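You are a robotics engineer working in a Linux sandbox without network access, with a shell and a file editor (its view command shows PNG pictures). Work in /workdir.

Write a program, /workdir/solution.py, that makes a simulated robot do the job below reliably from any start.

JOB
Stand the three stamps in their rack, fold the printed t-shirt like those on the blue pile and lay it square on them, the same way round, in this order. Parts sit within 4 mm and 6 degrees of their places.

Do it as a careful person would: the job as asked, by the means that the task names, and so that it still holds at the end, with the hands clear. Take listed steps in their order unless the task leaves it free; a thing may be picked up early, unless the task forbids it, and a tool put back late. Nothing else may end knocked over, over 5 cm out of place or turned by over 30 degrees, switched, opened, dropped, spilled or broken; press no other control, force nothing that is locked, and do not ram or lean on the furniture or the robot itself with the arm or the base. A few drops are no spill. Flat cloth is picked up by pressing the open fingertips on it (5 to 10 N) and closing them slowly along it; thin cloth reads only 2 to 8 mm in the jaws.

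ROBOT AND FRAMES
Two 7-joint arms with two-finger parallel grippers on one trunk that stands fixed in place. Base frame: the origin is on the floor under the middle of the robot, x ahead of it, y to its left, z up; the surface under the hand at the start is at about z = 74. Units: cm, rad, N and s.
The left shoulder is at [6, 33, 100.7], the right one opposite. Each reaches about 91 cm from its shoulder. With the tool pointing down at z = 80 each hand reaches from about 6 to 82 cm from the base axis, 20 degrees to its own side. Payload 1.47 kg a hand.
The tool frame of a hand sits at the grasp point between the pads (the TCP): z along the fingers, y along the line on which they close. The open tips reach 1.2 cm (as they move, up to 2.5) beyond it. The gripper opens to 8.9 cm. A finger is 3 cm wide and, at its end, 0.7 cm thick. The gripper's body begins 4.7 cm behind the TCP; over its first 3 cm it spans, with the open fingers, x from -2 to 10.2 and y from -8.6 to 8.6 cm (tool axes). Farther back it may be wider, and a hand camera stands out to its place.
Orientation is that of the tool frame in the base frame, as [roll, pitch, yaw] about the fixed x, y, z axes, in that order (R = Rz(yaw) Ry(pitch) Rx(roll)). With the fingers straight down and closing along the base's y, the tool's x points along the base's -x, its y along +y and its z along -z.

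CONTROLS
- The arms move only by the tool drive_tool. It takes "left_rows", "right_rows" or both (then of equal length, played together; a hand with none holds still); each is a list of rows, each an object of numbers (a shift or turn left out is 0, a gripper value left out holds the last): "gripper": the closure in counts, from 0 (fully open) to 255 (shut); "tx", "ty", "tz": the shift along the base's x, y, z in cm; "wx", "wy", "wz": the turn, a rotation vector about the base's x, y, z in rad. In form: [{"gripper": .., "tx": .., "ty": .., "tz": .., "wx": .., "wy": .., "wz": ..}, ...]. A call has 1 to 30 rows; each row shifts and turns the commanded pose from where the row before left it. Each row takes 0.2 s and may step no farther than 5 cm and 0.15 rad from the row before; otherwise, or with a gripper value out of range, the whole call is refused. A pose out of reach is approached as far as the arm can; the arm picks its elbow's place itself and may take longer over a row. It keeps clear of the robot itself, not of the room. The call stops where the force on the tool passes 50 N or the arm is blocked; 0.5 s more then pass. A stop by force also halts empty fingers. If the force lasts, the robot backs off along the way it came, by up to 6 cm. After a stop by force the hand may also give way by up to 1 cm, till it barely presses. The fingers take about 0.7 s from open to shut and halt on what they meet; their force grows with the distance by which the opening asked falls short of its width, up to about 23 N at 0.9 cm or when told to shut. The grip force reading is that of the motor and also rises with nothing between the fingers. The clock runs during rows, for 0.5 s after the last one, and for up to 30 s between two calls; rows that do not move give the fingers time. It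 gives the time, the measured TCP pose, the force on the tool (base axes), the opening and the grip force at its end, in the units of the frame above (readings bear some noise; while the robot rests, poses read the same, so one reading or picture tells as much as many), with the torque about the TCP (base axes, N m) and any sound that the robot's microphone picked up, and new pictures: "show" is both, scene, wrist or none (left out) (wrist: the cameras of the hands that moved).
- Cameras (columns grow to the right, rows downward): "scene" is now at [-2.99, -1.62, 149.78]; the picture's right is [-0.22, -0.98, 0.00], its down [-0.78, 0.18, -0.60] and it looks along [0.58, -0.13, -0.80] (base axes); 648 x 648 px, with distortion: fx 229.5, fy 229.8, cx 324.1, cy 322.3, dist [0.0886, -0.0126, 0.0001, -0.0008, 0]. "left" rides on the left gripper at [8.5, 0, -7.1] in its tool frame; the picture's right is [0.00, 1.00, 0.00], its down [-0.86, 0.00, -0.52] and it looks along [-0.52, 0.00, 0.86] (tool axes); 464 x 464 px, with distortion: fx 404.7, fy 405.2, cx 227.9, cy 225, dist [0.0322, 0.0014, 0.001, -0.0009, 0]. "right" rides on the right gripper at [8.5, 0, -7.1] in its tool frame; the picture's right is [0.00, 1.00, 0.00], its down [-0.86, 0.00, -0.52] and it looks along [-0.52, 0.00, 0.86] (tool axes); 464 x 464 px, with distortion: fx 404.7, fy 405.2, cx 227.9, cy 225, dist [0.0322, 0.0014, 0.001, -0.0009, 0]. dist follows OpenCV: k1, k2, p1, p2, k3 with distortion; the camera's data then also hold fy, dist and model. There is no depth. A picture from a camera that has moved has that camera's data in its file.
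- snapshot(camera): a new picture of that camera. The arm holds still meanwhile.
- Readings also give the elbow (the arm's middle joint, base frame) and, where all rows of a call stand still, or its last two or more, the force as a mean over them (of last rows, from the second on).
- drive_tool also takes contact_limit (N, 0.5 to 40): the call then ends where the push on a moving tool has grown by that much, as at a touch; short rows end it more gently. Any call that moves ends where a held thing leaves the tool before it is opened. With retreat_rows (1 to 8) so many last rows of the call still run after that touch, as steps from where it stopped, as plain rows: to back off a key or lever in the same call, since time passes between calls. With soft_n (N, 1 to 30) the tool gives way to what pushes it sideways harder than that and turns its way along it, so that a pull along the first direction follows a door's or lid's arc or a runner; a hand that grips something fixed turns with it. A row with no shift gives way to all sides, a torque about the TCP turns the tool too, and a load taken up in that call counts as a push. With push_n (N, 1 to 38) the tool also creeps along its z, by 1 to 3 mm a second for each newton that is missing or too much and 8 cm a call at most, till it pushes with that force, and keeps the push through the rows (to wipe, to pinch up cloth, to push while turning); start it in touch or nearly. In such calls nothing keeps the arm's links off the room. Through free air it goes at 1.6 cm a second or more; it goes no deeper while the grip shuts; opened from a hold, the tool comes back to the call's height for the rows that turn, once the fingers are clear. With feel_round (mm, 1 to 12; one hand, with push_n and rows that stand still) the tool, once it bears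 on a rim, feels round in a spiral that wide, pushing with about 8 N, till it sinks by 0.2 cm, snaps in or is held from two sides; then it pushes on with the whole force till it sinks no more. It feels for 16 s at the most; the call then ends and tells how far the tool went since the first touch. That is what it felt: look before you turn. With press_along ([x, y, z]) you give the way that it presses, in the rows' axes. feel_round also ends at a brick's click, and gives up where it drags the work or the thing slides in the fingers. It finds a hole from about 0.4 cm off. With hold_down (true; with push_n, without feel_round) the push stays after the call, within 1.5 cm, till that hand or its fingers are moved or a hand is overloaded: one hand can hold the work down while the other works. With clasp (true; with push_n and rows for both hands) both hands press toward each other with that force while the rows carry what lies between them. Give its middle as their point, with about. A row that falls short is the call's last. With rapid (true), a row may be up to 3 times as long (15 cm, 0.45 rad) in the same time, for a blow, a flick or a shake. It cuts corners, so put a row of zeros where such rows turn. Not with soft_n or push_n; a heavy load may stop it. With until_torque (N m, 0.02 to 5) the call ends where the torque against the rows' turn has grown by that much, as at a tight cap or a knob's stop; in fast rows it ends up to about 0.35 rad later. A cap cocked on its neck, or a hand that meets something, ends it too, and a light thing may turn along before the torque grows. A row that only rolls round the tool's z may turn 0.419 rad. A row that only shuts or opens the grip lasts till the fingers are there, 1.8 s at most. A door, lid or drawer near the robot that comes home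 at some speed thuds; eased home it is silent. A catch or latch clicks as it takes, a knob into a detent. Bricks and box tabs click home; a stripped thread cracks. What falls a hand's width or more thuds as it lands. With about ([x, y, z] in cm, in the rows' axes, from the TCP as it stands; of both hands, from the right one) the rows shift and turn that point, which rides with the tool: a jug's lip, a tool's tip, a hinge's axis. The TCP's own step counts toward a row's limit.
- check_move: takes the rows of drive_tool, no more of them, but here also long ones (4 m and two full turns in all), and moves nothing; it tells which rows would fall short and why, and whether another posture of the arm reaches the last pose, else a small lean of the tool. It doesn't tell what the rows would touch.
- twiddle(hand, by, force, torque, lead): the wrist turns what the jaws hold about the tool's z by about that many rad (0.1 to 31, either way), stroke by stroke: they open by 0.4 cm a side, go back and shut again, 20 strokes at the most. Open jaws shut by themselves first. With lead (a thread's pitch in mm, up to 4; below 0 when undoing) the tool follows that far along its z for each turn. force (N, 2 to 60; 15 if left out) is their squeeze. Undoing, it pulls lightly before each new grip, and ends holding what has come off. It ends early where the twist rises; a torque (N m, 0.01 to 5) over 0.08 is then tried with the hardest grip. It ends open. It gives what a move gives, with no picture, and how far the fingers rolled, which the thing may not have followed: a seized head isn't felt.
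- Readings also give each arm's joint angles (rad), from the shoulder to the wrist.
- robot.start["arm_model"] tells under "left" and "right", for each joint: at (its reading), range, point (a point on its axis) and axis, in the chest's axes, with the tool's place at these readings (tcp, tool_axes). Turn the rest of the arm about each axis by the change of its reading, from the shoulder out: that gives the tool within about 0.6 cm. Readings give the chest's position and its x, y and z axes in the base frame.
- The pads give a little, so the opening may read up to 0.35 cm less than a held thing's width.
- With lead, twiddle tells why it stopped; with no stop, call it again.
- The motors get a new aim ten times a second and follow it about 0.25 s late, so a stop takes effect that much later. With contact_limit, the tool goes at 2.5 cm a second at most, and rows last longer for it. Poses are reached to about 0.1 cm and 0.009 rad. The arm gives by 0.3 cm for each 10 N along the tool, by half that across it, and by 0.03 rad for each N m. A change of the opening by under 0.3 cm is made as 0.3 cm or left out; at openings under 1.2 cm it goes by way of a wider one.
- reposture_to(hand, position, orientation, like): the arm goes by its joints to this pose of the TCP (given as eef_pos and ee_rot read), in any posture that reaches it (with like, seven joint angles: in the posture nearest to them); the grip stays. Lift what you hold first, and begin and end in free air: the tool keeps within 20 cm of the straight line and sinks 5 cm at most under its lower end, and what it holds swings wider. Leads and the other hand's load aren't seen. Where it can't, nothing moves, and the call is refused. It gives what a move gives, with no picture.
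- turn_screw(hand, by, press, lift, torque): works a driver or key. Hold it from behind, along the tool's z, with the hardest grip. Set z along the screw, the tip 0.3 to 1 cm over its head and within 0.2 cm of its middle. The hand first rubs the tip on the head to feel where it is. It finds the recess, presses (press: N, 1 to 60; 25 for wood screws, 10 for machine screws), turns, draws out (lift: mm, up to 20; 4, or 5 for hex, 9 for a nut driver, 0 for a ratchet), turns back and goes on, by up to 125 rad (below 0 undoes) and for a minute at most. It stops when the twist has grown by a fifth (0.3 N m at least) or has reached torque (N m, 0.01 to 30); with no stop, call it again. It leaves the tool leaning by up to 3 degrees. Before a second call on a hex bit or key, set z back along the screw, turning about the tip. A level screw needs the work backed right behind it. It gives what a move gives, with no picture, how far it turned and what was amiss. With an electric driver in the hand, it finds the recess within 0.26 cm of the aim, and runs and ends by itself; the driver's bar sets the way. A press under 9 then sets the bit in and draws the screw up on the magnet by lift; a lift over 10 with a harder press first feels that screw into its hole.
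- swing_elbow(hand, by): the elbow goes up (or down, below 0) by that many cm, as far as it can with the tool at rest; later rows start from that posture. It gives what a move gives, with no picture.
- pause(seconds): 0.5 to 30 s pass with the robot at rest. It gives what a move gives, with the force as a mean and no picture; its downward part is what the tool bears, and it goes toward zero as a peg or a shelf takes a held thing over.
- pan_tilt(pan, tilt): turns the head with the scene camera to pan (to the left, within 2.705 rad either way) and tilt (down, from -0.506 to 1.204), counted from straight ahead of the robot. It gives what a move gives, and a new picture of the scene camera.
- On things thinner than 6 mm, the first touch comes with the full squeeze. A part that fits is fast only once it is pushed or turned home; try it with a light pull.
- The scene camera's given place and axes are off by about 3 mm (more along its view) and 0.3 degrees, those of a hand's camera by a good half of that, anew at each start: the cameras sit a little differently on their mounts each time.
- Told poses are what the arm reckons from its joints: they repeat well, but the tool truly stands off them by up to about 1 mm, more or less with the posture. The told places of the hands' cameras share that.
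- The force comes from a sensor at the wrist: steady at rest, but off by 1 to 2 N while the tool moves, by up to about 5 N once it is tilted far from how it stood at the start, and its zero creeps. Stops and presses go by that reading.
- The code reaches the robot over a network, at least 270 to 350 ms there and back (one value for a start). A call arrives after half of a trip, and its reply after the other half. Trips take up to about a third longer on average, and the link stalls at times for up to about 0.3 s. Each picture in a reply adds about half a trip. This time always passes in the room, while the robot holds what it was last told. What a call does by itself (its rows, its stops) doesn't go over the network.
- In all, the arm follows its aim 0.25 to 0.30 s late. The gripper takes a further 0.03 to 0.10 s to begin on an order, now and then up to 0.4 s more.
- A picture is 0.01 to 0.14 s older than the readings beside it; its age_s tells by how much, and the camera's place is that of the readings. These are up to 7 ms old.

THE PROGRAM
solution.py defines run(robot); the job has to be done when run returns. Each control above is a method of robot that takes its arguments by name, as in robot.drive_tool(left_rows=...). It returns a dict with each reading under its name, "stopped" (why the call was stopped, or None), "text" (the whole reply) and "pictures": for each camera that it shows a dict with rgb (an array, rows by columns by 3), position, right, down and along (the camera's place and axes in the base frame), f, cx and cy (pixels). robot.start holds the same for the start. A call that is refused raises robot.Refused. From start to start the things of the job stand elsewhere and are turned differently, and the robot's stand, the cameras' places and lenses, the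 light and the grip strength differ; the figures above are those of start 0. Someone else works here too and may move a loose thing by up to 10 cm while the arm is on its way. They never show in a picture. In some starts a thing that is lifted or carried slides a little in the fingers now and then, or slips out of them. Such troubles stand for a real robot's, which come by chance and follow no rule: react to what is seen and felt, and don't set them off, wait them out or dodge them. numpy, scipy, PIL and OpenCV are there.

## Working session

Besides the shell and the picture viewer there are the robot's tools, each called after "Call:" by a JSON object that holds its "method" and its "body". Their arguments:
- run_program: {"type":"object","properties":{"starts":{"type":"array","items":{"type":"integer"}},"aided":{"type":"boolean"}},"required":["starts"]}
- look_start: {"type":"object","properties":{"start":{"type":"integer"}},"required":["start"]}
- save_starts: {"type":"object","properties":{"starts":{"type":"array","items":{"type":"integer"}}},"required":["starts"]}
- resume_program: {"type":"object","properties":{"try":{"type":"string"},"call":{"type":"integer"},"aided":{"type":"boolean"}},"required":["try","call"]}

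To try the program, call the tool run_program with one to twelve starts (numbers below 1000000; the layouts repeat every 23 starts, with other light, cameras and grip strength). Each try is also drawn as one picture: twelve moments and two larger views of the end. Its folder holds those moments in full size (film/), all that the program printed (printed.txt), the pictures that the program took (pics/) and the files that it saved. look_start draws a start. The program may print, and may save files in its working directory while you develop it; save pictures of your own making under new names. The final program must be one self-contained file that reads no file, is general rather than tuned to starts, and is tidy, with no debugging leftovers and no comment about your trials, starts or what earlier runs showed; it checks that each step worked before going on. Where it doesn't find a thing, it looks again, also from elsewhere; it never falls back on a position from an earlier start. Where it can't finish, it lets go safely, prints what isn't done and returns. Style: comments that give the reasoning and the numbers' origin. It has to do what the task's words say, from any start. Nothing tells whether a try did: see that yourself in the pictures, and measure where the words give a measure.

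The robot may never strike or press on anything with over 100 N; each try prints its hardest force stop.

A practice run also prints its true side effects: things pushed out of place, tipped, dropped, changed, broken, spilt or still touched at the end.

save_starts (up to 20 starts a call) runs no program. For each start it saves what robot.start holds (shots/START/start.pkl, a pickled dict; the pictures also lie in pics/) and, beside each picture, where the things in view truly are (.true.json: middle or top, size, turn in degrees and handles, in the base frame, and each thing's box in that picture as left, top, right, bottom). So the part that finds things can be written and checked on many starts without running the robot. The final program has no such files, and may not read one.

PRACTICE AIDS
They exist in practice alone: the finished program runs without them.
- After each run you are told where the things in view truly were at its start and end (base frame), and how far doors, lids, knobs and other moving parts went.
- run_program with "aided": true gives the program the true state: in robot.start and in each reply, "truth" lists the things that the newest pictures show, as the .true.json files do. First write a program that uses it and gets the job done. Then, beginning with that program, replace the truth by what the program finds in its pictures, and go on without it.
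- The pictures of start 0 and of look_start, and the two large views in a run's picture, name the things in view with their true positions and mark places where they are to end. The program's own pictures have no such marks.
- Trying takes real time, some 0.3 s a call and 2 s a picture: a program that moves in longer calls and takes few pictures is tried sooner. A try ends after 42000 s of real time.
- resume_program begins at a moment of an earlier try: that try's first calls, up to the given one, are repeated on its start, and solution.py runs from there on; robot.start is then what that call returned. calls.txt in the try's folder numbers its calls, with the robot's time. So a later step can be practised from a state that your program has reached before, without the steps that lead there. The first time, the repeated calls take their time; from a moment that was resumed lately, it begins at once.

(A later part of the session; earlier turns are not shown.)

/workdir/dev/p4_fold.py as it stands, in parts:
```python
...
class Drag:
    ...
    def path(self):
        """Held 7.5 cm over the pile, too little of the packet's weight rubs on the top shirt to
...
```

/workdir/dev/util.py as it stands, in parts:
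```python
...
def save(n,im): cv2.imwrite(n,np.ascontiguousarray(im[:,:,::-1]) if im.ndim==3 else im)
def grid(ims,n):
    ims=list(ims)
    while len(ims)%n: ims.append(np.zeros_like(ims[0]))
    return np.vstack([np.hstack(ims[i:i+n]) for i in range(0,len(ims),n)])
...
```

```bash
cd /workdir/dev && grep -v "#DEV" p4_fold.py | head -c 29000
```

```text
# ----------------------------------------------------------------- finding room to fold

PIVOT = -5.0  # the middle of the shirt's weight, along its x
SIDE_LINE = FOLDED[1] - 0.8  # the side folds, which spread a little as they are handled
HALF_LINE = COLLAR - 2 * FOLDED[0]  # the last fold
TUCK_DRAW = 3.8  # how far tucking the hem draws the whole shirt that way
PINCH = 4.5  # an opening that gathers a ridge as high as the pads
REACH = 69.5  # the level distance from a shoulder at which upright fingers reach the table


class Room(namedtuple("Room", "table rack pile")):
    """Plans where the shirt should lie for a fold. Its `needs` methods tell by how much a
    place falls short; their `at` takes a complex point from the shirt's axes to the base frame."""

    def side_fold_needs(self, at):
        """The left hand takes the hem and the right one the shoulder, with 18 cm between the
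        left hand and the right arm. The first fold moves the second one's line by 2 cm."""
        left, right = (flat(SHOULDER[hand]) for hand in HANDS)
        lacks = [self.table.front + 2 - at(HEM + 1 - 12.5j).real]
        for line in (-12j, 7j):
            hem, shoulder = at(HEM + 3 + line), at(COLLAR - 5.5 + line)
            aside = ((hem - right) / (shoulder - right)).imag * abs(shoulder - right)
            lacks += [abs(hem - left) - REACH, abs(shoulder - right) - REACH + 1, 18 - aside]
        return np.maximum(lacks, 0).sum(axis=0)

    def half_fold_needs(self, at, draw=0.0, overhang=1.0):
        """The hands stand side by side with their cameras outward, which their wrists allow
        up to 62 degrees off the arms' lines. They carry the fold 24.5 cm towards the table's
        edge, and a packet that hangs 7 cm over that slides off."""
        along, line = at(1) - at(0), HALF_LINE - draw
        end = line - 24.5
        lacks = [np.abs(np.angle(along, deg=True)) - 65]
        for hand, side in zip(HANDS, (1, -1)):
            lacks.append(self.table.front - overhang - at(end + FOLDED[1] * 1j * side).real)
            for x in (end, line):
                outward = at(x + 6.5j * side) - flat(SHOULDER[hand])
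                lacks += [abs(outward) - REACH + 0.5,
                          0.2 * (side * np.angle(along / outward, deg=True) - 62)]
        return np.maximum(lacks, 0).sum(axis=0)

    @staticmethod
    def lack(place, needs):
        return needs(lambda point: flat(place) + point * heading(place.yaw))

    def gap_to_others(self, points):
        """The lower shirt of the pile sticks out a little."""
        return np.minimum(gap_to_box(points, self.rack, *RACK[:2]),
                          gap_to_box(points, self.pile, *FOLDED) - 0.5)

    def best_place(self, shirt, spots, needs):
        """The place that meets the needs after the shortest slide on which the cloth touches
        nothing, and the hands that press on its `spots` stay in reach and on the table."""
        start = shirt.place
        moves = np.array(list(product(range(-14, 18), range(-10, 22), range(-60, 61, 5))), float)
        pivot = flat(start) + PIVOT * heading(start.yaw)

        def at(points, share=1.0):
            turned = np.multiply.outer(points - PIVOT, heading(start.yaw + share * moves[:, 2]))
            return pivot + share * flat(moves) + turned

        # The shirt may end a centimetre off, so the needs must be met with that to spare.
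        lack = np.mean([needs(lambda point: at(point) + error) for error in (1, 1j, -1, -1j)], 0)
        cost = 15 * lack + 0.6 * np.abs(flat(moves)) + 0.25 * np.abs(moves[:, 2])
        best = np.argsort(cost)[:4000]
        moves, cost = moves[best], cost[best]
        sparse = np.unique(np.round(flat(shirt.rim) / 2.5), return_index=True)[1]
        corners = cv2.convexHull(shirt.rim[:, :2].astype(np.float32))[:, 0]
        outline = np.r_[flat(shirt.rim[sparse]), flat(corners)]
        worst = 0
        for share in np.linspace(0.2, 1, 7):
            cloth = at(outline, share)
            faults = [2 - self.gap_to_others(cloth).min(axis=0),
                      self.table.front - 6 - cloth.real.min(axis=0)]
            for hand, spot in spots.items():
                # By leaning, a hand can bring its wrist 12 cm nearer to the hem.
                tips, wrists = at(flat(spot), share), at(flat(spot) - np.array([0, 12]), share)
                faults += [abs(wrists - flat(SHOULDER[hand])).min(axis=0) - REACH,
                           self.table.front + 5 - tips.real, 9 - self.gap_to_others(tips)]
            worst = np.maximum(worst, faults)
        best = np.argmin(cost + 30 * worst.sum(axis=0))
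        origin = at(0)[best]
        return Place(origin.real, origin.imag, start.z, start.yaw + moves[best, 2])


# ----------------------------------------------------------------------------- folding

def corner_at(point, rot, opening, step=2.2):
    """Like `tips_at`, but for the height of the tips' lower corners, 1.2 cm from their middle."""
    return raised(tips_at(point, rot, opening), 1.2 * abs(rot[2, 0]), step)


def ridge_pose(point, yaw, side, lean=0.0, sideways=0.0, opening=0.0, step=2.2):
    """The pose for a ridge across `yaw`: the fingers shut along it, with the camera on their
    left (`side` 1) or right (-1). `lean` swings the tips towards `yaw`, `sideways` towards
    the camera."""
    tilt = spin(spin([0, 0, yaw]) @ [0, -lean, 0])
    return corner_at(point, tilt @ tool(yaw - 90 * side, -sideways), opening, step)


def press_pose(hand, point, yaw, opening, most=50):
    """A hand pressing on `point`, its wrist leaning towards `yaw` as little as its reach needs."""
    return first_in_reach(hand, [corner_at(point, tool(yaw, -lean), opening)
                                 for lean in range(0, most + 1, 2)], spare=0.5)


class Drag:
    """The right hand's way from the packet's fold to the pile's.

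    The packet follows the hand like a trailer. For a sheet that is pulled at one end, the
    point that does not skid lies about three quarters of the way back. This axle is led
    along a smooth curve, so that the packet arrives in line with the pile.
    """

    INSET = 1.3  # of the pinch from the fold, which puts one open finger just ahead of that
    TRAIL = 1.5 * FOLDED[0] - INSET  # from the pinch to the axle

    def __init__(self, packet, length, pile):
        pinches = [place.to_base((self.INSET - length / 2, 0, 0)) for place in (pile, packet)]
        # Coming from the left, the packet's right side rubs on the pile first and turns it a
        # little farther than the curve does, so that ends 2 degrees short.
        backs = heading([pile.yaw + 2, packet.yaw])
        axles = flat(pinches) + self.TRAIL * backs
        self.distance = abs(axles[1] - axles[0])
        self.curve = CubicHermiteSpline([0, self.distance], axles, backs)
        self.floor = packet.z - PILE_TOP
        # One sideways lean has to serve all the way, as changing it would twist the fold.
        for self.sideways in range(0, 55, 3):
            if max(stretch("right", way) for way in [self.grip()] + self.path()) <= MAX_STRETCH:
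                break

    def pose(self, to_go, slack, height, lean, opening=0.0, step=1.5, leeway=24):
        """`slack` is how much nearer to the axle the hand is than with the packet lying flat.
        Reach may change the lean, but from 60 degrees on the hand's body gets near the table."""
        back = np.angle(self.curve(max(to_go, 0), 1), deg=True)
        tips = self.curve(max(to_go, 0)) - (self.TRAIL - slack) * heading(back)
        return first_in_reach("right", [
            ridge_pose((tips.real, tips.imag, PILE_TOP + height), back, -1, lean + more,
                       self.sideways, opening, step)
            for more in sorted(range(-leeway, leeway + 1, 3), key=abs) if lean + more < 60])

    def grip(self):
        """One finger on the packet, the other a little lower just ahead of its fold."""
        return self.pose(self.distance, 0, self.floor, lean=8, opening=5.5, leeway=0)

    def path(self):
        """Held 7.5 cm over the pile, too little of the packet's weight rubs on the top shirt to
        take it along. Hanging from there uses up 3.7 cm of the packet's length, which the hand
        gives back as it comes down. The fingers lean in line with the hanging cloth, as a kink
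        at their tips would spread into creases."""
        lift = [self.pose(self.distance, 0, self.floor + 1.5, lean=8, step=1),
                self.pose(self.distance, -0.5, (self.floor + 7.5) / 2, lean=16)]
        pull = [self.pose(to_go, 3.7, 7.5, lean=50)
                for to_go in np.linspace(self.distance - 5.5, 0, 12)]
        lower = [self.pose(0, 2.1, 4.6, lean=42, step=1), self.pose(0, 1.1, 1.8, lean=35, step=1)]
        return lift + pull + lower

    def release(self):
        """Open just enough for the fold, and draw the fingers off it forward."""
        return [self.pose(0, 1.1, 1.8, lean=35, opening=1.8),
                self.pose(0, 1.1, 1.8, lean=35, opening=3.5),
                self.pose(0, 0, 2.8, lean=35, opening=3.5, step=0.7),
                self.pose(0, -1, 7, lean=35, opening=3.5)]


class ShirtJob:
    """Folds the t-shirt and lays it on the pile.

    It lies print up and has to end so, with its sides and its lower half underneath. So each
    fold is pinched up by both hands and lifted until the part beyond it hangs free. Carried
    outward and down again, the shirt then settles on that part.
    """

    def __init__(self, arms, table, rack):
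        self.arms, self.table, self.rack = arms, table, rack
        self.shirt = self.pile = self.clutter = None

    def run(self):
        """Each round takes the step that the shirt's measured shape calls for, so a step that
        came to nothing is done again."""
        in_sight = False
        for _ in range(11):  # five steps, and as many to spare
            try:
                if not in_sight:
                    self.find_both()
                    in_sight = True
                low, high = self.shirt.box
                if low[1] < -16 or high[1] > 16:  # halfway between a fold and a sleeve's end
                    self.fold_side(-1 if low[1] < -16 else 1)
                elif low[0] < HEM + 4:
                    self.tuck_hem()
                elif not self.shirt.is_packet:
                    self.fold_in_half()
                else:
                    self.lay_on_pile()
                    break
            except Mishap as mishap:
                print(f"Looking again, as {mishap}.")
                for hand in HANDS:
                    if self.arms.opening(hand) < 3:
                        self.arms.set_fingers([hand], 4.0)
                self.arms.rise(HANDS, 16)
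                in_sight = False
        else:
            raise Trouble("the t-shirt could not be folded")
        self.smooth_out()
        self.square_up()
        self.check_result()

    # Looking

    def overviews(self):
        """Pictures to search in: first the head's, then the right hand's from several places."""
        for hand in HANDS:
            self.arms.park(hand)
        picture = self.arms.picture("scene")
        self.clutter = find_clutter(picture)
        yield picture
        for left in (25, 50, 75):
            point = np.array([self.table.front + 28, self.table.right + left, TABLE])
            yield self.arms.look_down("right", point, 56, -90)

    def find_both(self):
        found = []
        for picture in self.overviews():
            for shirt in find_shirts(Plan(picture, (62, -30, CLOTH), 75, 2)):
                if all(abs(flat(shirt.place) - flat(other.place)) > 15 for other in found):
                    found.append(shirt)
            if len(found) >= 2:
                break
        else:
            raise Mishap("the t-shirt or the pile was not found")
        if self.shirt is None:
            found.sort(key=lambda shirt: shirt.area)
        else:
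            found.sort(key=lambda shirt: abs(flat(shirt.centre) - flat(self.pile)))
            found[-1].point_collar(self.shirt.place.yaw)
        self.measure_pile(found[0].place)
        self.shirt = self.measure(found[-1].place, found[-1].is_packet)

    def measure_pile(self, place):
        self.pile = self.measure(place._replace(z=PILE_TOP), folded=True).centre

    def look_at(self, place, folded):
        """A plan of the shirt at about `place`, from as near as all of it stays in view."""
        self.arms.park("left")
        self.arms.open_wide("right")
        ahead, distance, yaw = (2, 42, 180) if folded else (-1.5, 56, -90)
        aim = place.to_base((ahead, 0, 0))
        return Plan(self.arms.look_down("right", aim, distance, yaw), aim, 42, 6)

    def measure(self, place, folded=False):
        """A shirt that lies well off the expected place is cut off in the picture, so it is
        looked at again."""
        for _ in range(3):
            shirts = find_shirts(self.look_at(place, folded))
            if not shirts:
                break
            shirt = min(shirts, key=lambda shirt: abs(flat(shirt.place) - flat(place)))
            error, place = abs(flat(shirt.place) - flat(place)), shirt.point_collar(place.yaw).place
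            if error < 6:
                return shirt
        raise Mishap("a shirt is not where it should be")

    def check_unmoved(self):
        """Someone may have moved shirt or pile since they were measured. The arms hide some of
        the blue from the head, but only such a move brings blue to where there was none."""
        plan = Plan(self.arms.picture("scene"), (62, -30, CLOTH), 70, 2)
        known = plan.silhouette(self.pile, [box_corners(*FOLDED, TABLE - PILE_TOP, 0)])
        known |= plan.silhouette(self.shirt.place, [self.shirt.rim])
        strange = plan.cloth() & plan.grown(known, 12) & ~plan.grown(known, 1.5)
        if strange.sum() > 35 * plan.scale ** 2:  # as from a shirt's edge moved by 2.5 cm
            raise Mishap("something was moved")

    # Handling cloth

    def come_down_on(self, ways):
        """Bring the tips to just over the cloth. The left hand comes in from its own side, to
        keep clear of the right one."""
        arms = self.arms
        for hand, aside in (("right", 0), ("left", 7)):
            if hand in ways:
                above = ways[hand]._replace(pos=ways[hand].pos + (0, aside, 12))
                arms.travel(hand, drawn_in(hand, above))
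        arms.follow({hand: [raised(way, 3.5), raised(way, 0.25 + 1.2 * abs(way.rot[2, 0]), 1.2)]
                     for hand, way in ways.items()}, show="scene")

    def holds_cloth(self, hands):
        """Empty jaws read 0, two layers of cloth 3 mm."""
        return min(self.arms.opening(hand) for hand in hands) > 0.15

    def pinch(self, hands):
        """Press the open tips on the cloth and shut them slowly along it."""
        arms = self.arms
        opening = max(arms.opening(hand) for hand in hands)
        widths = [opening, opening, *np.linspace(opening, 1.3, int(opening / 0.7)), 0, 0]
        arms.follow({hand: [arms.pose(hand)._replace(opening=width) for width in widths]
                     for hand in hands}, push_n=7, press_along=[0, 0, -1])
        return self.holds_cloth(hands)

    def make_fold(self, grip, path, release):
        """Each corner of the paths gives both hands' waypoints."""
        def follow(corners):
            return self.arms.follow({hand: [corner[hand] for corner in corners] for hand in HANDS})

        self.come_down_on(grip)
        self.check_unmoved()
        if not self.pinch(HANDS):
            raise Mishap("a pinch caught no cloth")
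        if not (follow(path) and self.holds_cloth(HANDS)):
            # Laid back where it was, the cloth falls open rather than in a heap.
            follow(path[:1])
            raise Mishap("the cloth slipped from the fingers")
        follow(release)
        self.arms.rise(HANDS, 16)

    def slide(self, paths, press=4):
        """The pads grip cloth better than the table does, so a light press takes it along."""
        self.come_down_on({hand: path[0] for hand, path in paths.items()})
        self.check_unmoved()
        # The first rows stand still while the press builds up.
        self.arms.follow({hand: [raised(way, self.arms.pose(hand).pos[2] - path[0].pos[2], 1.9)
                                 for way in [path[0]] * 4 + path] for hand, path in paths.items()},
                         push_n=press, press_along=[0, 0, -1])
        self.arms.rise(HANDS, 16)

    def make_room(self, needs, spots, opening):
        """Slide the shirt, pressed at `spots`, until it lies as the next folds need it."""
        room = Room(self.table, self.rack, self.pile)
        needs = partial(needs, room)
        pressed = {hand: (*spot, 0) for hand, spot in zip(HANDS, spots)}
        for _ in range(3):
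            start = self.shirt.place
            if room.lack(start, needs) < 0.6:
                return
            goal = room.best_place(self.shirt, pressed, needs)
            if room.lack(goal, needs) > room.lack(start, needs) - 0.5:
                return
            pivots = np.linspace(start.at(PIVOT, 0, start.z), goal.at(PIVOT, 0, goal.z), 7)
            places = [Place(*pivot).at(-PIVOT, 0, start.z) for pivot in pivots]
            self.slide({hand: [press_pose(hand, place.to_base(spot), place.yaw + 180, opening)
                               for place in places] for hand, spot in pressed.items()})
            self.shirt = self.measure(goal)

    # The folds

    def fold_side(self, side):
        """Fold the right (-1) or the left side (1) under, with its sleeve."""
        first = side < 0
        if first:
            self.make_room(Room.side_fold_needs, ((-19, 12), (3, -12)), opening=6)
        place = self.shirt.place
        hem, shoulder = self.shirt.span(0, side * SIDE_LINE)
        # The pinches are 2.8 cm in, so that the whole fingertips are on the cloth. The one at the
        # hem leaves 8 cm of the side, as less may be too light to hang down.
        hem_line = np.clip(self.shirt.edge(side, hem + 2.8) - 7.9, SIDE_LINE - 1.2, SIDE_LINE)
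        pinches = {"left": place.at(hem + 2.8, side * hem_line, CLOTH),
                   "right": place.at(shoulder - 2.8, side * SIDE_LINE, CLOTH)}
        # Side and sleeve are 16.5 cm wide, which sets the height, and they go up nearly over
        # the other fold's line, where the shirt stays on the table. The first fold is lifted
        # 3 cm higher and laid as much farther out, which draws its sleeve straight. The second
        # one would open the first that way.
        inward, top, end = (-15, 19, 3) if first else (-15, 16, 0.5)

        def tips(hand, out, up):
            return pinches[hand].to_base((0, side * out, up))

        def leaned(hand):
            """The hand leans along the fold, as little as its reach needs."""
            for lean in sorted(range(-24, 25, 6), key=abs):
                rot = tool(place.yaw + 180, lean)
                if all(stretch(hand, tips_at(tips(hand, *corner), rot)) < MAX_STRETCH
                       for corner in ((0, 0), (inward, top), (end + 1.5, 0))):
                    return rot
            raise Mishap("a side fold is out of reach")

        rots = {hand: leaned(hand) for hand in HANDS}

        def ways(out, up, step=2.4, opening=0.0):
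            return {hand: tips_at(tips(hand, out, up), rots[hand], opening, step) for hand in HANDS}

        lift = [ways(-0.5, 2, 1), ways(-3, 7), ways(-8, top - 3), ways(inward + 1, top),
                ways(inward, top)]
        lay = [ways(inward + 2, top - 1), ways(end - 10, 10), ways(end - 6.5, 4.3),
               ways(end - 3, 2.3, 1.5), ways(end, 1.2, 1.2)]
        release = [ways(end, 1.2, 1, 2.2), ways(end + 1.5, 2, 1, 2.2), ways(end + 1.5, 5, 2.4, 2.2)]
        self.make_fold(ways(0, 0, opening=PINCH), lift + lay, release)
        self.shirt = self.measure(place.at(0, side * (end + 1), TABLE + 1.0))

    def fold_across(self, line, corners):
        """Pinch the strip up at `line` along its x, with a hand 2.2 cm in from each side where
        it holds the side's flap too, and carry it through corners (x, height, lean)."""
        edges = self.shirt.span(1, line, 2)
        ridge = self.shirt.place.at(line, np.mean(edges), TABLE + 0.7)
        half = np.ptp(edges) / 2 - 2.2

        def ways(x, up, lean, step=2.2, opening=0.0, apart=0.0):
            # Both hands lean alike, and more than asked where their reach needs it.
            for more in range(0, 45, 3):
                both = {hand: ridge_pose(ridge.to_base((x, side * (half + apart), up)), ridge.yaw,
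                                         side, lean + more, 0, opening, step)
                        for hand, side in zip(HANDS, (1, -1))}
                if all(stretch(hand, way) < MAX_STRETCH for hand, way in both.items()):
                    return both
            raise Mishap("a fold across is out of reach")

        end, low, lean = corners[-1]
        path = [ways(0, 2, 0, 1), *(ways(*corner) for corner in corners[:-1]),
                ways(end, low, lean, 1.2)]
        release = [ways(end, low + 0.3, lean, 1, 2.8), ways(end - 1.5, 2.8, lean, 1, 2.8),
                   ways(end - 3, 6.5, lean, 2.2, 2.8), ways(end - 3, 15, 0, 4.5, 2.8, apart=6)]
        self.make_fold(ways(0, 0, 0, opening=PINCH), path, release)

    def push_corners_in(self):
        """A corner of the hem that stood out from the pinch, instead of hanging down, now lies
        beside its fold. The shut fingers press on it and slide it under."""
        for side in (-1, 1, -1, 1):
            place, hem = self.shirt.place, self.shirt.box[0][0]
            corner = self.shirt.rim[self.shirt.rim[:, 0] < hem + 6] * (1, side, 1)
            x, tip, _ = corner[corner[:, 1].argmax()]
            fold = self.shirt.edge(side, hem + 12)
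            if tip > fold + 1.3:  # a fold that merely runs askew makes up to 1 cm
                self.arms.park("right")
                # They go 1.5 cm beyond the fold, as the cloth springs back.
                self.slide({"left": [press_pose("left", place.at(x + 1, side * y, CLOTH).pos,
                                                place.yaw + 180, 0)
                                     for y in (tip - 1, fold - 1.5)]}, press=3)
                self.shirt = self.measure(place)

    def tuck_hem(self):
        """The lower half is too long to hang free without the sleeves rising and falling open.
        So its last 9 cm are turned under first, with the hands leaning to swing them back."""
        self.make_room(partial(Room.half_fold_needs, draw=TUCK_DRAW), ((-24, 4), (3, 0)), 8)
        self.push_corners_in()
        self.fold_across(self.shirt.box[0][0] + 9,
                         [(3.2, 6, 20), (8, 10, 40), (4, 7.5, 40), (0.5, 3.5, 40), (-2, 1.7, 40)])
        self.shirt = self.measure(self.shirt.place.at(-TUCK_DRAW, 0, TABLE + 1.0))

    def fold_in_half(self):
        """The fold goes in an arch over the tucked hem, and so unrolls the rest after it. The
        arch is as high as the 13 cm of cloth between the two, which keeps that taut."""
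        self.make_room(partial(Room.half_fold_needs, overhang=4), ((-17, 4), (3, 0)), 8)
        low, high = self.shirt.box
        line = high[0] - COLLAR + HALF_LINE
        tuck = low[0] - line
        end = tuck - 11.5
        self.fold_across(line, [(-2, 7.4, 0), (tuck / 2, 11.7, 0), (tuck + 3, 13.5, 0),
                                (end + 7, 10.5, 10), (end + 3, 4.5, 20), (end, 1.7, 20)])
        self.shirt = self.measure(self.shirt.place.at(end + 1, 0, TABLE + 2.0), folded=True)

    # Onto the pile

    def lay_on_pile(self):
        """Only the right hand reaches the pile, and hanging from one hand the packet would
        crumple. So it is slid round behind the pile and dragged up from there, fold first:
        that is the one edge at which a pinch holds both of its halves."""
        self.measure_pile(self.pile.at(PRINT_OFFSET, 0, PILE_TOP))
        goal = self.behind_pile()
        for _ in range(3):
            packet = self.shirt.centre
            if abs(flat(packet) - flat(goal)) < 3.5 and abs(wrap(packet.yaw - goal.yaw)) < 15:
                break
            self.slide_packet(goal)
        self.drag_onto_pile()

    def behind_pile(self):
        """The packet's place before the drag: pointing at the pile's collar, its fold 4.5 cm
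        clear for a finger, and as little round to the left as reach and clutter allow."""
        collar = FOLDED[0] - 1.5
        for turn in range(20, 90, 5):
            way = heading(turn)
            clear = ((complex(*FOLDED) - collar) / way).real + 4.5
            middle = collar + (clear + FOLDED[0]) * way
            place = self.pile.at(middle.real, middle.imag, TABLE + 1.4, turn)
            # Leaning by over 36 degrees, only the corners of the tips would meet the cloth.
            pinch = ridge_pose(place.to_base((Drag.INSET - FOLDED[0], 0, -0.7)), place.yaw, -1,
                               lean=8, sideways=36)
            press = self.press_on(place, place, most=36)
            if (max(stretch("right", pinch) + 1, stretch("right", press)) < MAX_STRETCH
                    and gap_to_box(self.clutter, place, *FOLDED).min(initial=np.inf) > 3):
                return place
        raise Mishap("there is no room behind the pile")

    @staticmethod
    def press_on(place, goal, most=50):
        """The pose that slides the packet at `place` towards `goal`. The hand presses 2 to 5 cm
        off its middle, on the side that will be nearest at the goal, and leans from there."""
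        inward = goal.to_own(SHOULDER["right"]) * (1, 1, 0)
        spot = inward * np.clip(1 - 76 / np.linalg.norm(inward), 0.03, 0.06)
        return press_pose("right", place.to_base(spot), place.yaw + bearing(inward),
                          FULL_OPENING, most)

    def slide_packet(self, goal):
        """By way of a stop 27 cm to the pile's left, where the packet can turn clear of it."""
        start = self.shirt.centre
        start = start._replace(z=goal.z, yaw=goal.yaw + wrap(start.yaw - goal.yaw))
        back, left, _ = self.pile.to_own(goal.pos)
        left = max(left, min(27, self.pile.to_own(start.pos)[1]))
        stop = self.pile.at(back, left, goal.z, goal.yaw - self.pile.yaw)
        route = np.r_[np.linspace(start, stop, 7), np.linspace(stop, goal, 5)[1:]]
        path = [self.press_on(Place(*place), goal) for place in route]
        self.slide({"right": path})
        self.shirt = self.measure(goal.at(PRINT_OFFSET, 0, TABLE + 2.0), folded=True)

    def drag_onto_pile(self):
        arms = self.arms
        packet, length = self.shirt.centre._replace(z=TABLE + 1.2), self.shirt.size[0]
        for attempt in range(3):
            drag = Drag(packet, length, self.pile)
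            self.come_down_on({"right": drag.grip()})
            if attempt == 0:
                self.check_unmoved()
            if (self.pinch(["right"]) and arms.move("right", *drag.path())
                    and self.holds_cloth(["right"])):
                arms.move("right", *drag.release())
                self.measure_on_pile()
                if not self.push_pile_back():
                    return
                packet = self.shirt.place.at(-PRINT_OFFSET, 0, PILE_TOP + 1.2)
            else:
                packet = self.find_slipped()
            length = 2 * FOLDED[0]
        raise Trouble("the folded t-shirt could not be drawn onto the pile")

    def push_pile_back(self):
        """The packet may take the pile's top shirt along, which then shows ahead of its fold.
        True if that had to be pushed back by its edge, the packet riding with it."""
        ahead = -self.outline[np.abs(self.outline[:, 1]) < 3, 0].min() - FOLDED[0]
        if ahead < 1.4:  # the packet's own fold may overhang by 1 cm
            return False
        # The tips meet the middle of that shirt's edge with their sides, 1.2 cm off their axis.
        start, end = (press_pose("right", self.pile.at(-FOLDED[0] - gap, 0, PILE_TOP - 1.6).pos,
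                                 self.pile.yaw + 180, 7) for gap in (ahead + 3.5, 1.2))
        self.come_down_on({"right": start})
        self.arms.move("right", start, end._replace(step=0.5), contact_limit=8)
        self.arms.move("right", start)
        self.measure_on_pile()
        return True

    def find_slipped(self):
        """A packet that has slipped lies behind the hand and in line with it. It may overlap the
        pile, blue on blue, so only its print tells just where."""
        self.arms.set_fingers(["right"], 3.5)
        pose = self.arms.pose("right")
        tips = Place(*(pose.pos + tip_length(0) * pose.rot[:, 2]), bearing(-pose.rot[:, 1]))
        on_pile = gap_to_box(flat(tips), self.pile, *FOLDED) < 0
        guess = tips.at(5, 0, (PILE_TOP if on_pile else TABLE) + 2.0)
        plan = self.look_at(guess, folded=True)
        near = np.linalg.norm(plan.points - guess.p
```

Call:
{"method": "run_program", "body": {"starts": [217,219,220,221,222,223,224,225,226,227,228,229]}}

```text
start 217: the program ran to its end; ended at 470 s after 165 calls; force stops 0; side effects: none; picture: runs/081_start217/film.png
truly, at the start (base frame, cm): stamp rack middle [59.4, 32.5, 75.0], turned 93.0 degrees; carved stamp middle [55.1, 8.2, 76.3], turned -180.0 degrees; carved stamp middle [63.7, 22.2, 76.3], turned -40.0 degrees; carved stamp middle [44.8, 16.0, 76.3], turned -17.0 degrees; printed t-shirt middle [60.1, -15.0, 74.2], its own corners (two of the hem, then the upper outer ends) [[37.0, 1.7, 74.2], [37.0, -31.6, 74.2], [71.6, -40.2, 74.3], [71.6, 10.2, 74.3]], the middle of its top edge [80.4, -15.0, 74.2], 100% lying open
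truly, at the end (base frame, cm): stamp rack middle [59.1, 32.9, 75.0], turned 92.0 degrees; carved stamp middle [53.0, 32.7, 77.3], turned -87.0 degrees; carved stamp middle [65.4, 33.0, 77.3], turned -88.0 degrees; carved stamp middle [59.2, 32.9, 77.3], turned 93.0 degrees; printed t-shirt middle [48.9, -52.9, 79.4], its own corners (two of the hem, then the upper outer ends) [[55.7, -47.8, 78.8], [55.7, -55.9, 78.9], [54.5, -49.3, 78.7], [54.5, -57.3, 79.6]], the middle of its top edge [61.2, -51.4, 78.0], 30% lying open; folded blue t-shirt middle [49.3, -53.1, 77.1], turned -86.0 degrees; folded blue t-shirt middle [51.6, -53.3, 75.0], turned -88.0 degrees
The three stamps stand in their rack.
The t-shirt lies on the pile, with its edges up to 0.5 cm and its size 0.7 cm beyond the pile's, and its print 0.1 cm off theirs.

start 219: the program ran to its end; ended at 542 s after 197 calls; force stops 0; side effects: none; picture: runs/081_start219/film.png
truly, at the start (base frame, cm): stamp rack middle [60.7, 19.5, 75.0], turned -86.0 degrees; carved stamp middle [54.4, -5.2, 76.3], turned 171.0 degrees; carved stamp middle [57.5, 3.8, 76.3], turned -52.0 degrees; carved stamp middle [65.1, 4.8, 76.3], turned 38.0 degrees; printed t-shirt middle [70.1, -30.0, 74.2], its own corners (two of the hem, then the upper outer ends) [[47.0, -13.3, 74.2], [47.0, -46.6, 74.2], [81.6, -55.2, 74.3], [81.6, -4.8, 74.3]], the middle of its top edge [90.4, -30.0, 74.2], 100% lying open; folded blue t-shirt middle [68.0, -69.5, 77.1], turned -92.0 degrees
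truly, at the end (base frame, cm): stamp rack middle [60.5, 19.7, 75.0], turned -86.0 degrees; carved stamp middle [54.4, 19.3, 77.3], turned -85.0 degrees; carved stamp middle [66.8, 20.1, 77.3], turned -87.0 degrees; carved stamp middle [60.6, 19.8, 77.3], turned 94.0 degrees; printed t-shirt middle [67.4, -68.8, 79.4], its own corners (two of the hem, then the upper outer ends) [[71.6, -67.7, 79.8], [77.0, -71.2, 78.9], [72.8, -64.8, 79.2], [72.6, -74.0, 79.6]], the middle of its top edge [78.6, -68.8, 78.3], 27% lying open
The three stamps stand in their rack.
The t-shirt lies on the pile, with its edges up to 0.7 cm and its size 0.2 cm beyond the pile's, and its print 0.2 cm off theirs.

start 220: the program ran to its end; ended at 462 s after 165 calls; force stops 0; side effects: none; picture: runs/081_start220/film.png
truly, at the start (base frame, cm): stamp rack middle [67.7, 10.6, 75.0], turned -88.0 degrees; carved stamp middle [59.9, 20.1, 76.3], turned -46.0 degrees; carved stamp middle [45.5, -6.5, 76.3], turned 19.0 degrees; carved stamp middle [58.3, -0.7, 76.3], turned -76.0 degrees; printed t-shirt middle [60.1, -30.0, 74.2], its own corners (two of the hem, then the upper outer ends) [[37.0, -13.3, 74.2], [37.0, -46.6, 74.2], [71.6, -55.2, 74.3], [71.6, -4.8, 74.3]], the middle of its top edge [80.4, -30.0, 74.2], 100% lying open
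truly, at the end (base frame, cm): stamp rack middle [67.5, 10.9, 75.0], turned -89.0 degrees; carved stamp middle [73.8, 11.0, 77.3], turned -89.0 degrees; carved stamp middle [61.4, 10.7, 77.3], turned 93.0 degrees; carved stamp middle [67.6, 10.8, 77.3], turned -88.0 degrees; printed t-shirt middle [50.8, -72.0, 79.3], its own corners (two of the hem, then the upper outer ends) [[57.0, -65.6, 78.9], [59.8, -71.0, 78.9], [54.9, -67.0, 79.0], [57.6, -74.8, 79.6]], the middle of its top edge [61.3, -66.5, 78.3], 29% lying open
The three stamps stand in their rack.
The t-shirt lies on the pile, with its edges up to 0.4 cm and its size 0.3 cm beyond the pile's, and its print 0.9 cm off theirs.

start 221: the program ran to its end; ended at 515 s after 186 calls; force stops 0; side effects: none; picture: runs/081_start221/film.png
truly, at the start (base frame, cm): stamp rack middle [62.9, 20.0, 75.0], turned 112.0 degrees; carved stamp middle [47.5, 8.0, 76.3], turned -3.0 degrees; carved stamp middle [64.9, -4.1, 76.3], turned 113.0 degrees; carved stamp middle [54.3, -3.6, 76.3], turned 10.0 degrees; printed t-shirt middle [70.1, -30.0, 74.2], its own corners (two of the hem, then the upper outer ends) [[47.0, -13.3, 74.2], [47.0, -46.6, 74.2], [81.6, -55.2, 74.3], [81.6, -4.8, 74.3]], the middle of its top edge [90.4, -30.0, 74.2], 100% lying open
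truly, at the end (base frame, cm): stamp rack middle [62.5, 20.2, 75.0], turned 112.0 degrees; carved stamp middle [62.5, 20.1, 77.3], turned -67.0 degrees; carved stamp middle [68.2, 22.5, 77.3], turned 112.0 degrees; carved stamp middle [56.8, 17.8, 77.3], turned 113.0 degrees; printed t-shirt middle [59.0, -67.7, 79.2], its own corners (two of the hem, then the upper outer ends) [[68.1, -63.2, 79.2], [68.9, -71.7, 79.3], [64.1, -65.9, 78.7], [63.4, -71.8, 79.6]], the middle of its top edge [70.1, -68.2, 78.3], 28% lying open
The three stamps stand in their rack.
The t-shirt lies on the pile, with its edges up to 0.5 cm and its size 0.4 cm beyond the pile's, and its print 1.0 cm off theirs.

start 222: the program ran to its end; ended at 453 s after 161 calls; force stops 0; side effects: none; picture: runs/081_start222/film.png
truly, at the start (base frame, cm): stamp rack middle [61.3, 36.8, 75.0], turned -164.0 degrees; carved stamp middle [40.1, 34.1, 76.3], turned -171.0 degrees; carved stamp middle [52.4, 12.5, 76.3], turned -74.0 degrees; carved stamp middle [33.6, 12.1, 76.3], turned -55.0 degrees; printed t-shirt middle [55.1, -10.0, 74.2], its own corners (two of the hem, then the upper outer ends) [[32.0, 6.7, 74.2], [32.0, -26.6, 74.2], [66.6, -35.2, 74.3], [66.6, 15.2, 74.3]], the middle of its top edge [75.4, -10.0, 74.2], 100% lying open
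truly, at the end (base frame, cm): stamp rack middle [60.8, 37.0, 75.0], turned -164.0 degrees; carved stamp middle [60.9, 36.9, 77.3], turned -164.0 degrees; carved stamp middle [59.2, 42.9, 77.3], turned 15.0 degrees; carved stamp middle [62.6, 31.0, 77.3], turned 16.0 degrees; printed t-shirt middle [42.9, -48.9, 79.4], its own corners (two of the hem, then the upper outer ends) [[47.7, -44.7, 79.1], [52.2, -47.4, 78.6], [47.9, -43.0, 79.1], [47.9, -51.9, 79.5]], the middle of its top edge [53.9, -45.1, 78.3], 27% lying open; folded blue t-shirt middle [44.6, -49.4, 77.1], turned -74.0 degrees; folded blue t-shirt middle [45.9, -49.3, 75.0], turned -77.0 degrees
The three stamps stand in their rack.
The t-shirt lies on the pile, with its edges up to 1.4 cm and its size 1.1 cm beyond the pile's, and its print 1.2 cm off theirs.

start 223: the program ran to its end; ended at 441 s after 161 calls; force stops 0; side effects: none; picture: runs/081_start223/film.png
truly, at the start (base frame, cm): stamp rack middle [68.9, 18.3, 75.0], turned 54.0 degrees; carved stamp middle [49.3, 23.2, 76.3], turned 99.0 degrees; carved stamp middle [41.3, 29.0, 76.3], turned 113.0 degrees; carved stamp middle [42.4, 15.2, 76.3], turned -172.0 degrees; printed t-shirt middle [60.1, -20.0, 74.2], its own corners (two of the hem, then the upper outer ends) [[37.0, -3.3, 74.2], [37.0, -36.6, 74.2], [71.6, -45.2, 74.3], [71.6, 5.2, 74.3]], the middle of its top edge [80.4, -20.0, 74.2], 100% lying open
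truly, at the end (base frame, cm): stamp rack middle [68.6, 18.3, 75.0], turned 54.0 degrees; carved stamp middle [73.8, 14.7, 77.3], turned 54.0 degrees; carved stamp middle [68.7, 18.2, 77.3], turned 54.0 degrees; carved stamp middle [63.6, 21.8, 77.3], turned -126.0 degrees; printed t-shirt middle [47.8, -61.3, 79.4], its own corners (two of the hem, then the upper outer ends) [[53.2, -57.1, 79.4], [55.5, -62.0, 79.2], [50.9, -55.5, 79.0], [53.0, -64.9, 79.5]], the middle of its top edge [59.4, -58.4, 78.3], 27% lying open; folded blue t-shirt middle [50.1, -60.8, 77.1], turned -74.0 degrees
The three stamps stand in their rack.
The t-shirt lies on the pile, with its edges up to 0.9 cm and its size 0.2 cm beyond the pile's, and its print 1.3 cm off theirs.

start 224: the program ran to its end; ended at 486 s after 175 calls; force stops 0; side effects: none; picture: runs/081_start224/film.png
truly, at the start (base frame, cm): stamp rack middle [64.4, 28.6, 75.0], turned -5.0 degrees; carved stamp middle [55.9, 32.5, 76.3], turned -2.0 degrees; carved stamp middle [42.4, 20.5, 76.3], turned 58.0 degrees; carved stamp middle [54.0, 17.4, 76.3], turned 122.0 degrees; printed t-shirt middle [65.1, -10.0, 74.2], its own corners (two of the hem, then the upper outer ends) [[42.0, 6.7, 74.2], [42.0, -26.6, 74.2], [76.6, -35.2, 74.3], [76.6, 15.2, 74.3]], the middle of its top edge [85.4, -10.0, 74.2], 100% lying open; folded blue t-shirt middle [56.6, -46.6, 77.1], turned -79.0 degrees
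truly, at the end (base frame, cm): stamp rack middle [63.6, 28.5, 75.0], turned -6.0 degrees; carved stamp middle [63.0, 22.2, 77.3], turned -4.0 degrees; carved stamp middle [63.7, 28.5, 77.3], turned -6.0 degrees; carved stamp middle [64.3, 34.7, 77.3], turned 174.0 degrees; printed t-shirt middle [55.1, -47.9, 79.3], its own corners (two of the hem, then the upper outer ends) [[63.3, -42.2, 79.0], [63.4, -48.8, 79.0], [60.2, -43.8, 78.8], [58.5, -52.5, 79.5]], the middle of its top edge [66.6, -46.6, 78.3], 28% lying open; folded blue t-shirt middle [56.6, -46.6, 77.1], turned -79.0 degrees
The three stamps stand in their rack.
The t-shirt lies on the pile, with its edges up to 1.6 cm and its size 0.8 cm beyond the pile's, and its print 1.7 cm off theirs.

start 225: the program ran to its end; ended at 548 s after 204 calls; force stops 0; side effects: none; picture: runs/081_start225/film.png
truly, at the start (base frame, cm): stamp rack middle [69.3, 17.2, 75.0], turned -102.0 degrees; carved stamp middle [47.3, 26.8, 76.3], turned 33.0 degrees; carved stamp middle [50.7, -2.2, 76.3], turned -55.0 degrees; carved stamp middle [41.4, 2.5, 76.3], turned -160.0 degrees; printed t-shirt middle [60.1, -25.0, 74.2], its own corners (two of the hem, then the upper outer ends) [[37.0, -8.3, 74.2], [37.0, -41.6, 74.2], [71.6, -50.2, 74.3], [71.6, 0.2, 74.3]], the middle of its top edge [80.4, -25.0, 74.2], 100% lying open
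truly, at the end (base frame, cm): stamp rack middle [69.0, 17.7, 75.0], turned -103.0 degrees; carved stamp middle [63.0, 19.0, 77.3], turned -102.0 degrees; carved stamp middle [75.1, 16.3, 77.3], turned -103.0 degrees; carved stamp middle [69.1, 17.7, 77.3], turned -102.0 degrees; printed t-shirt middle [56.8, -65.7, 79.2], its own corners (two of the hem, then the upper outer ends) [[66.4, -63.2, 79.0], [63.0, -73.0, 79.1], [62.7, -64.3, 78.6], [58.4, -69.7, 79.5]], the middle of its top edge [67.8, -69.4, 78.3], 29% lying open
The three stamps stand in their rack.
The t-shirt lies on the pile, with its edges up to 1.6 cm and its size 1.3 cm beyond the pile's, and its print 1.4 cm off theirs.

start 226: the program ran to its end; ended at 519 s after 185 calls; force stops 0; side effects: none; picture: runs/081_start226/film.png
truly, at the start (base frame, cm): stamp rack middle [60.5, 28.7, 75.0], turned 131.0 degrees; carved stamp middle [49.3, 2.3, 76.3], turned 140.0 degrees; carved stamp middle [71.6, 10.0, 76.3], turned -158.0 degrees; carved stamp middle [67.9, -2.6, 76.3], turned 103.0 degrees; printed t-shirt middle [70.1, -25.0, 74.2], its own corners (two of the hem, then the upper outer ends) [[47.0, -8.3, 74.2], [47.0, -41.6, 74.2], [81.6, -50.2, 74.3], [81.6, 0.2, 74.3]], the middle of its top edge [90.4, -25.0, 74.2], 100% lying open
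truly, at the end (base frame, cm): stamp rack middle [59.8, 28.7, 75.0], turned 131.0 degrees; carved stamp middle [59.9, 28.7, 77.3], turned 131.0 degrees; carved stamp middle [55.2, 24.7, 77.3], turned 131.0 degrees; carved stamp middle [64.6, 32.6, 77.3], turned 130.0 degrees; printed t-shirt middle [66.6, -65.0, 79.4], its own corners (two of the hem, then the upper outer ends) [[74.1, -63.3, 79.6], [74.9, -68.6, 79.2], [72.0, -62.0, 79.2], [69.2, -70.6, 79.5]], the middle of its top edge [77.5, -67.6, 78.3], 27% lying open
The three stamps stand in their rack.
The t-shirt lies on the pile, with its edges up to 0.4 cm and its size 0.2 cm beyond the pile's, and its print 1.1 cm off theirs.

start 227: the program ran to its end; ended at 550 s after 196 calls; force stops 0; side effects: none; picture: runs/081_start227/film.png
truly, at the start (base frame, cm): stamp rack middle [65.5, 32.0, 75.0], turned 27.0 degrees; carved stamp middle [38.5, 33.8, 76.3], turned 22.0 degrees; carved stamp middle [53.2, 17.2, 76.3], turned -131.0 degrees; carved stamp middle [42.7, 10.9, 76.3], turned -99.0 degrees; printed t-shirt middle [60.1, -10.0, 74.2], its own corners (two of the hem, then the upper outer ends) [[37.0, 6.7, 74.2], [37.0, -26.6, 74.2], [71.6, -35.2, 74.3], [71.6, 15.2, 74.3]], the middle of its top edge [80.4, -10.0, 74.2], 100% lying open
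truly, at the end (base frame, cm): stamp rack middle [65.1, 31.9, 75.0], turned 27.0 degrees; carved stamp middle [62.3, 37.5, 77.3], turned 27.0 degrees; carved stamp middle [65.2, 31.9, 77.3], turned -153.0 degrees; carved stamp middle [68.0, 26.5, 77.3], turned -152.0 degrees; printed t-shirt middle [61.5, -48.9, 79.3], its own corners (two of the hem, then the upper outer ends) [[66.8, -49.1, 78.7], [68.4, -54.3, 79.1], [67.7, -49.1, 78.8], [64.2, -55.3, 79.5]], the middle of its top edge [72.4, -52.5, 78.3], 28% lying open
The three stamps stand in their rack.
The t-shirt lies on the pile, with its edges up to 1.1 cm and its size 0.5 cm beyond the pile's, and its print 0.6 cm off theirs.

start 228: the program ran to its end; ended at 458 s after 166 calls; force stops 0; side effects: none; picture: runs/081_start228/film.png
truly, at the start (base frame, cm): stamp rack middle [59.5, 24.6, 75.0], turned -109.0 degrees; carved stamp middle [37.7, 18.2, 76.3], turned 138.0 degrees; carved stamp middle [66.5, 11.3, 76.3], turned -49.0 degrees; carved stamp middle [39.8, 5.5, 76.3], turned 179.0 degrees; printed t-shirt middle [60.1, -20.0, 74.2], its own corners (two of the hem, then the upper outer ends) [[37.0, -3.3, 74.2], [37.0, -36.6, 74.2], [71.6, -45.2, 74.3], [71.6, 5.2, 74.3]], the middle of its top edge [80.4, -20.0, 74.2], 100% lying open
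truly, at the end (base frame, cm): stamp rack middle [59.3, 24.2, 75.0], turned -108.0 degrees; carved stamp middle [59.4, 24.2, 77.3], turned 72.0 degrees; carved stamp middle [65.3, 22.4, 77.3], turned -108.0 degrees; carved stamp middle [53.5, 26.2, 77.3], turned -108.0 degrees; printed t-shirt middle [49.9, -56.7, 79.2], its own corners (two of the hem, then the upper outer ends) [[55.6, -52.6, 79.7], [58.9, -58.5, 79.0], [55.2, -53.8, 78.8], [55.7, -60.0, 79.5]], the middle of its top edge [61.8, -55.2, 78.3], 29% lying open; folded blue t-shirt middle [51.4, -56.4, 77.1], turned -84.0 degrees; folded blue t-shirt middle [52.8, -56.7, 75.0], turned -87.0 degrees
The three stamps stand in their rack.
The t-shirt lies on the pile, with its edges up to 0.7 cm and its size 1.0 cm beyond the pile's, and its print 1.2 cm off theirs.

start 229: the program ran to its end; ended at 539 s after 195 calls; force stops 0; side effects: none; picture: runs/081_start229/film.png
truly, at the start (base frame, cm): stamp rack middle [62.8, 26.8, 75.0], turned -74.0 degrees; carved stamp middle [60.0, 6.9, 76.3], turned 127.0 degrees; carved stamp middle [51.1, 5.1, 76.3], turned -57.0 degrees; carved stamp middle [41.7, 3.8, 76.3], turned 88.0 degrees; printed t-shirt middle [60.1, -20.0, 74.2], its own corners (two of the hem, then the upper outer ends) [[37.0, -3.3, 74.2], [37.0, -36.6, 74.2], [71.6, -45.2, 74.3], [71.6, 5.2, 74.3]], the middle of its top edge [80.4, -20.0, 74.2], 100% lying open
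truly, at the end (base frame, cm): stamp rack middle [62.4, 26.8, 75.0], turned -74.0 degrees; carved stamp middle [68.4, 28.6, 77.3], turned 106.0 degrees; carved stamp middle [62.5, 26.9, 77.3], turned -74.0 degrees; carved stamp middle [56.5, 25.1, 77.3], turned 106.0 degrees; printed t-shirt middle [59.1, -58.6, 79.5], its own corners (two of the hem, then the upper outer ends) [[64.5, -56.6, 79.8], [67.6, -60.8, 79.6], [63.8, -55.2, 80.1], [61.8, -63.9, 79.4]], the middle of its top edge [69.3, -59.3, 78.6], 24% lying open
The three stamps stand in their rack.
Not done: laying the folded t-shirt neatly on the pile, because the folded t-shirt could not be drawn onto the pile.
```

```bash
cd /workdir/dev && cat ../runs/081_start229/printed.txt; sed -n 135,200p ../runs/081_start229/calls.txt | awk '{printf "%s:%s:%s ", $1,$2,substr($4,1,4)}'; echo; ls ../runs/081_start229/pics/*right.png | tail -12 | xargs -n1 basename | tr '\n' ' '; python - <<'E'
from util import *
import glob,os
from PIL import Image
ims=[]
for f in sorted(glob.glob('../runs/081_start229/pics/*_right.png'))[-8:]:
    im=np.array(Image.open(f).convert('RGB')); im=(255*(im/255)**.7).astype(np.uint8).copy()
    cv2.putText(im,os.path.basename(f)[:3],(3,20),0,.7,(255,0,0),2); ims.append(im)
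save('a.png',grid(ims,4))
E
grep -v "#DEV" p4_fold.py | sed -n '/def find_slipped/,$p'
```

```text
The three stamps stand in their rack.
Not done: laying the folded t-shirt neatly on the pile, because the folded t-shirt could not be drawn onto the pile.
135:395.6:repo 136:395.9:snap 137:399.1:repo 138:400.8:driv 139:402.8:driv 140:413.1:driv 141:419.9:driv 142:422.6:driv 143:425.5:driv 144:427.2:driv 145:428.7:driv 146:432.0:repo 147:432.3:snap 148:435.0:repo 149:437.3:driv 150:439.2:driv 151:443.1:driv 152:444.6:driv 153:446.3:driv 154:448.1:driv 155:449.6:repo 156:449.9:snap 157:453.1:repo 158:454.8:driv 159:456.7:driv 160:460.6:driv 161:466.8:driv 162:469.5:driv 163:471.6:driv 164:472.9:driv 165:475.0:repo 166:475.4:snap 167:477.2:repo 168:478.7:driv 169:480.6:driv 170:483.4:driv 171:484.7:driv 172:486.2:driv 173:487.9:driv 174:490.2:repo 175:490.6:snap 176:494.6:repo 177:496.3:driv 178:498.2:driv 179:506.4:driv 180:512.7:driv 181:515.4:driv 182:517.1:driv 183:518.4:driv 184:520.4:repo 185:520.7:snap 186:522.7:repo 187:524.2:driv 188:526.1:driv 189:529.0:driv 190:530.3:driv 191:531.8:driv 192:533.4:driv 193:535.7:repo 194:536.1:snap 195:539.0:repo 
116_right.png 129_right.png 142_right.png 156_right.png 158_right.png 166_right.png 179_right.png 188_right.png 198_right.png 207_right.png 217_right.png 226_right.png     def find_slipped(self):
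        """A packet that has slipped lies behind the hand and in line with it. It may overlap the
        pile, blue on blue, so only its print tells just where."""
        self.arms.set_fingers(["right"], 3.5)
        pose = self.arms.pose("right")
        tips = Place(*(pose.pos + tip_length(0) * pose.rot[:, 2]), bearing(-pose.rot[:, 1]))
        on_pile = gap_to_box(flat(tips), self.pile, *FOLDED) < 0
        guess = tips.at(5, 0, (PILE_TOP if on_pile else TABLE) + 2.0)
        plan = self.look_at(guess, folded=True)
        near = np.linalg.norm(plan.points - guess.pos, axis=-1) < PRINT_RADIUS + 3
        middle = find_print(plan, hull_of(plan.cloth()) & near)
        if middle is None:
            raise Mishap("the folded t-shirt slipped from the fingers")
        return Place(*middle, guess.yaw).at(-PRINT_OFFSET, 0, guess.z - 0.8)

    def smooth_out(self):
        """Pulling at one point raises a ridge on each side of it, which the fingers press down
        and ease outward. The right one, whose side rubbed on the pile, may be so high that it
        would topple into a pleat. It then narrows the print, which is 12.4 cm wide when flat,
        and is first drawn out by its corner. It runs about 22 degrees off the shirt's length."""
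        yaw, top = self.pile.yaw - 22, PILE_TOP + 3
        opening = PRINT_RADIUS + 0.2  # from the shirt's middle to just beyond the ridge
        for _ in range(2):
            width = self.shirt.print_width(yaw)
            if width < 12:
                ridge = self.shirt.place._replace(yaw=yaw).at(0.5, -opening / 2, top)
                self.spread(ridge, opening, right_only=True)
            for x in (-7, -1):
                self.spread(self.pile.at(x, 0, top), 7.5)
            if width < 11.5:  # so high a ridge runs on to the shoulder
                self.spread(self.pile.at(4, -opening / 2, top), opening, right_only=True)
            self.measure_on_pile()
            if self.shirt.print_width(yaw) >= 12:
                break

    def spread(self, place, opening, right_only=False):
        """Press the fingers on the shirt and open them fully along the place's y. For
        `right_only` the hand goes along, so that the left finger holds the shirt still."""
        arms = self.arms
        self.come_down_on({"right": press_pose("right", place.pos, place.yaw + 180, opening)})
        pos, rot, *_ = arms.pose("right")
        tips = Place(*(pos + tip_length(opening) * rot[:, 2]), place.yaw)
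        # The press takes ten rows to build up, and the fingers move by 3 mm at the least.
        widths = np.clip(opening + 0.35 * np.arange(-10, 9), opening, FULL_OPENING)
        path = [tips_at(tips.to_base((0, right_only * (opening - width) / 2, 0)), rot, width)
                for width in widths]
        arms.move("right", *path, push_n=5.5, press_along=[0, 0, -1])
        arms.rise(["right"], 16)

    def measure_on_pile(self):
        """From above, shirt and pile make one outline, which shows whatever overhangs."""
        self.shirt = self.measure(self.pile.at(PRINT_OFFSET, 0, PILE_TOP + 1.5), folded=True)

    @property
    def outline(self):
        """The shirt's outline in the pile's axes."""
        return self.pile.to_own(self.shirt.place.to_base(self.shirt.rim))[:, :2]

    def square_up(self):
        """Where a shoulder overhangs by nearly as much as it may, a light press swings the shirt
        back about its fold. Only the upper half follows, so more than about a centimetre would
        bare the lower one."""
        shoulders = self.outline[self.outline[:, 0] > 3, 1]
        off_middle = (shoulders.min() + shoulders.max()) / 2
        if np.abs(shoulders).max() > FOLDED[1] + 2 and abs(off_middle) > 0.6:
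            hinges = [self.pile.at(-9, 0, PILE_TOP + 1.8, -np.sign(off_middle) * turn)
                      for turn in range(9)]
            self.slide({"right": [press_pose("right", hinge.to_base((13, 0, 0)), hinge.yaw + 180, 6)
                                  for hinge in hinges]}, press=2)
            self.measure_on_pile()

    def check_result(self):
        """The print shows where the shirt's top lies, and that it is the right way round."""
        overhang = (np.abs(self.outline) - FOLDED).max()
        oversize = (np.ptp(self.outline, axis=0) - 2 * np.array(FOLDED)).max()
        offset = abs(flat(self.pile.to_own(self.shirt.place.pos)) - PRINT_OFFSET)
        report = (f"its edges up to {overhang:.1f} cm and its size {oversize:.1f} cm beyond "
                  f"the pile's, and its print {offset:.1f} cm off theirs")
        if max(overhang, oversize, offset) > 2.5:
            raise Trouble(f"the t-shirt ended with {report}")
        print(f"The t-shirt lies on the pile, with {report}.")
```

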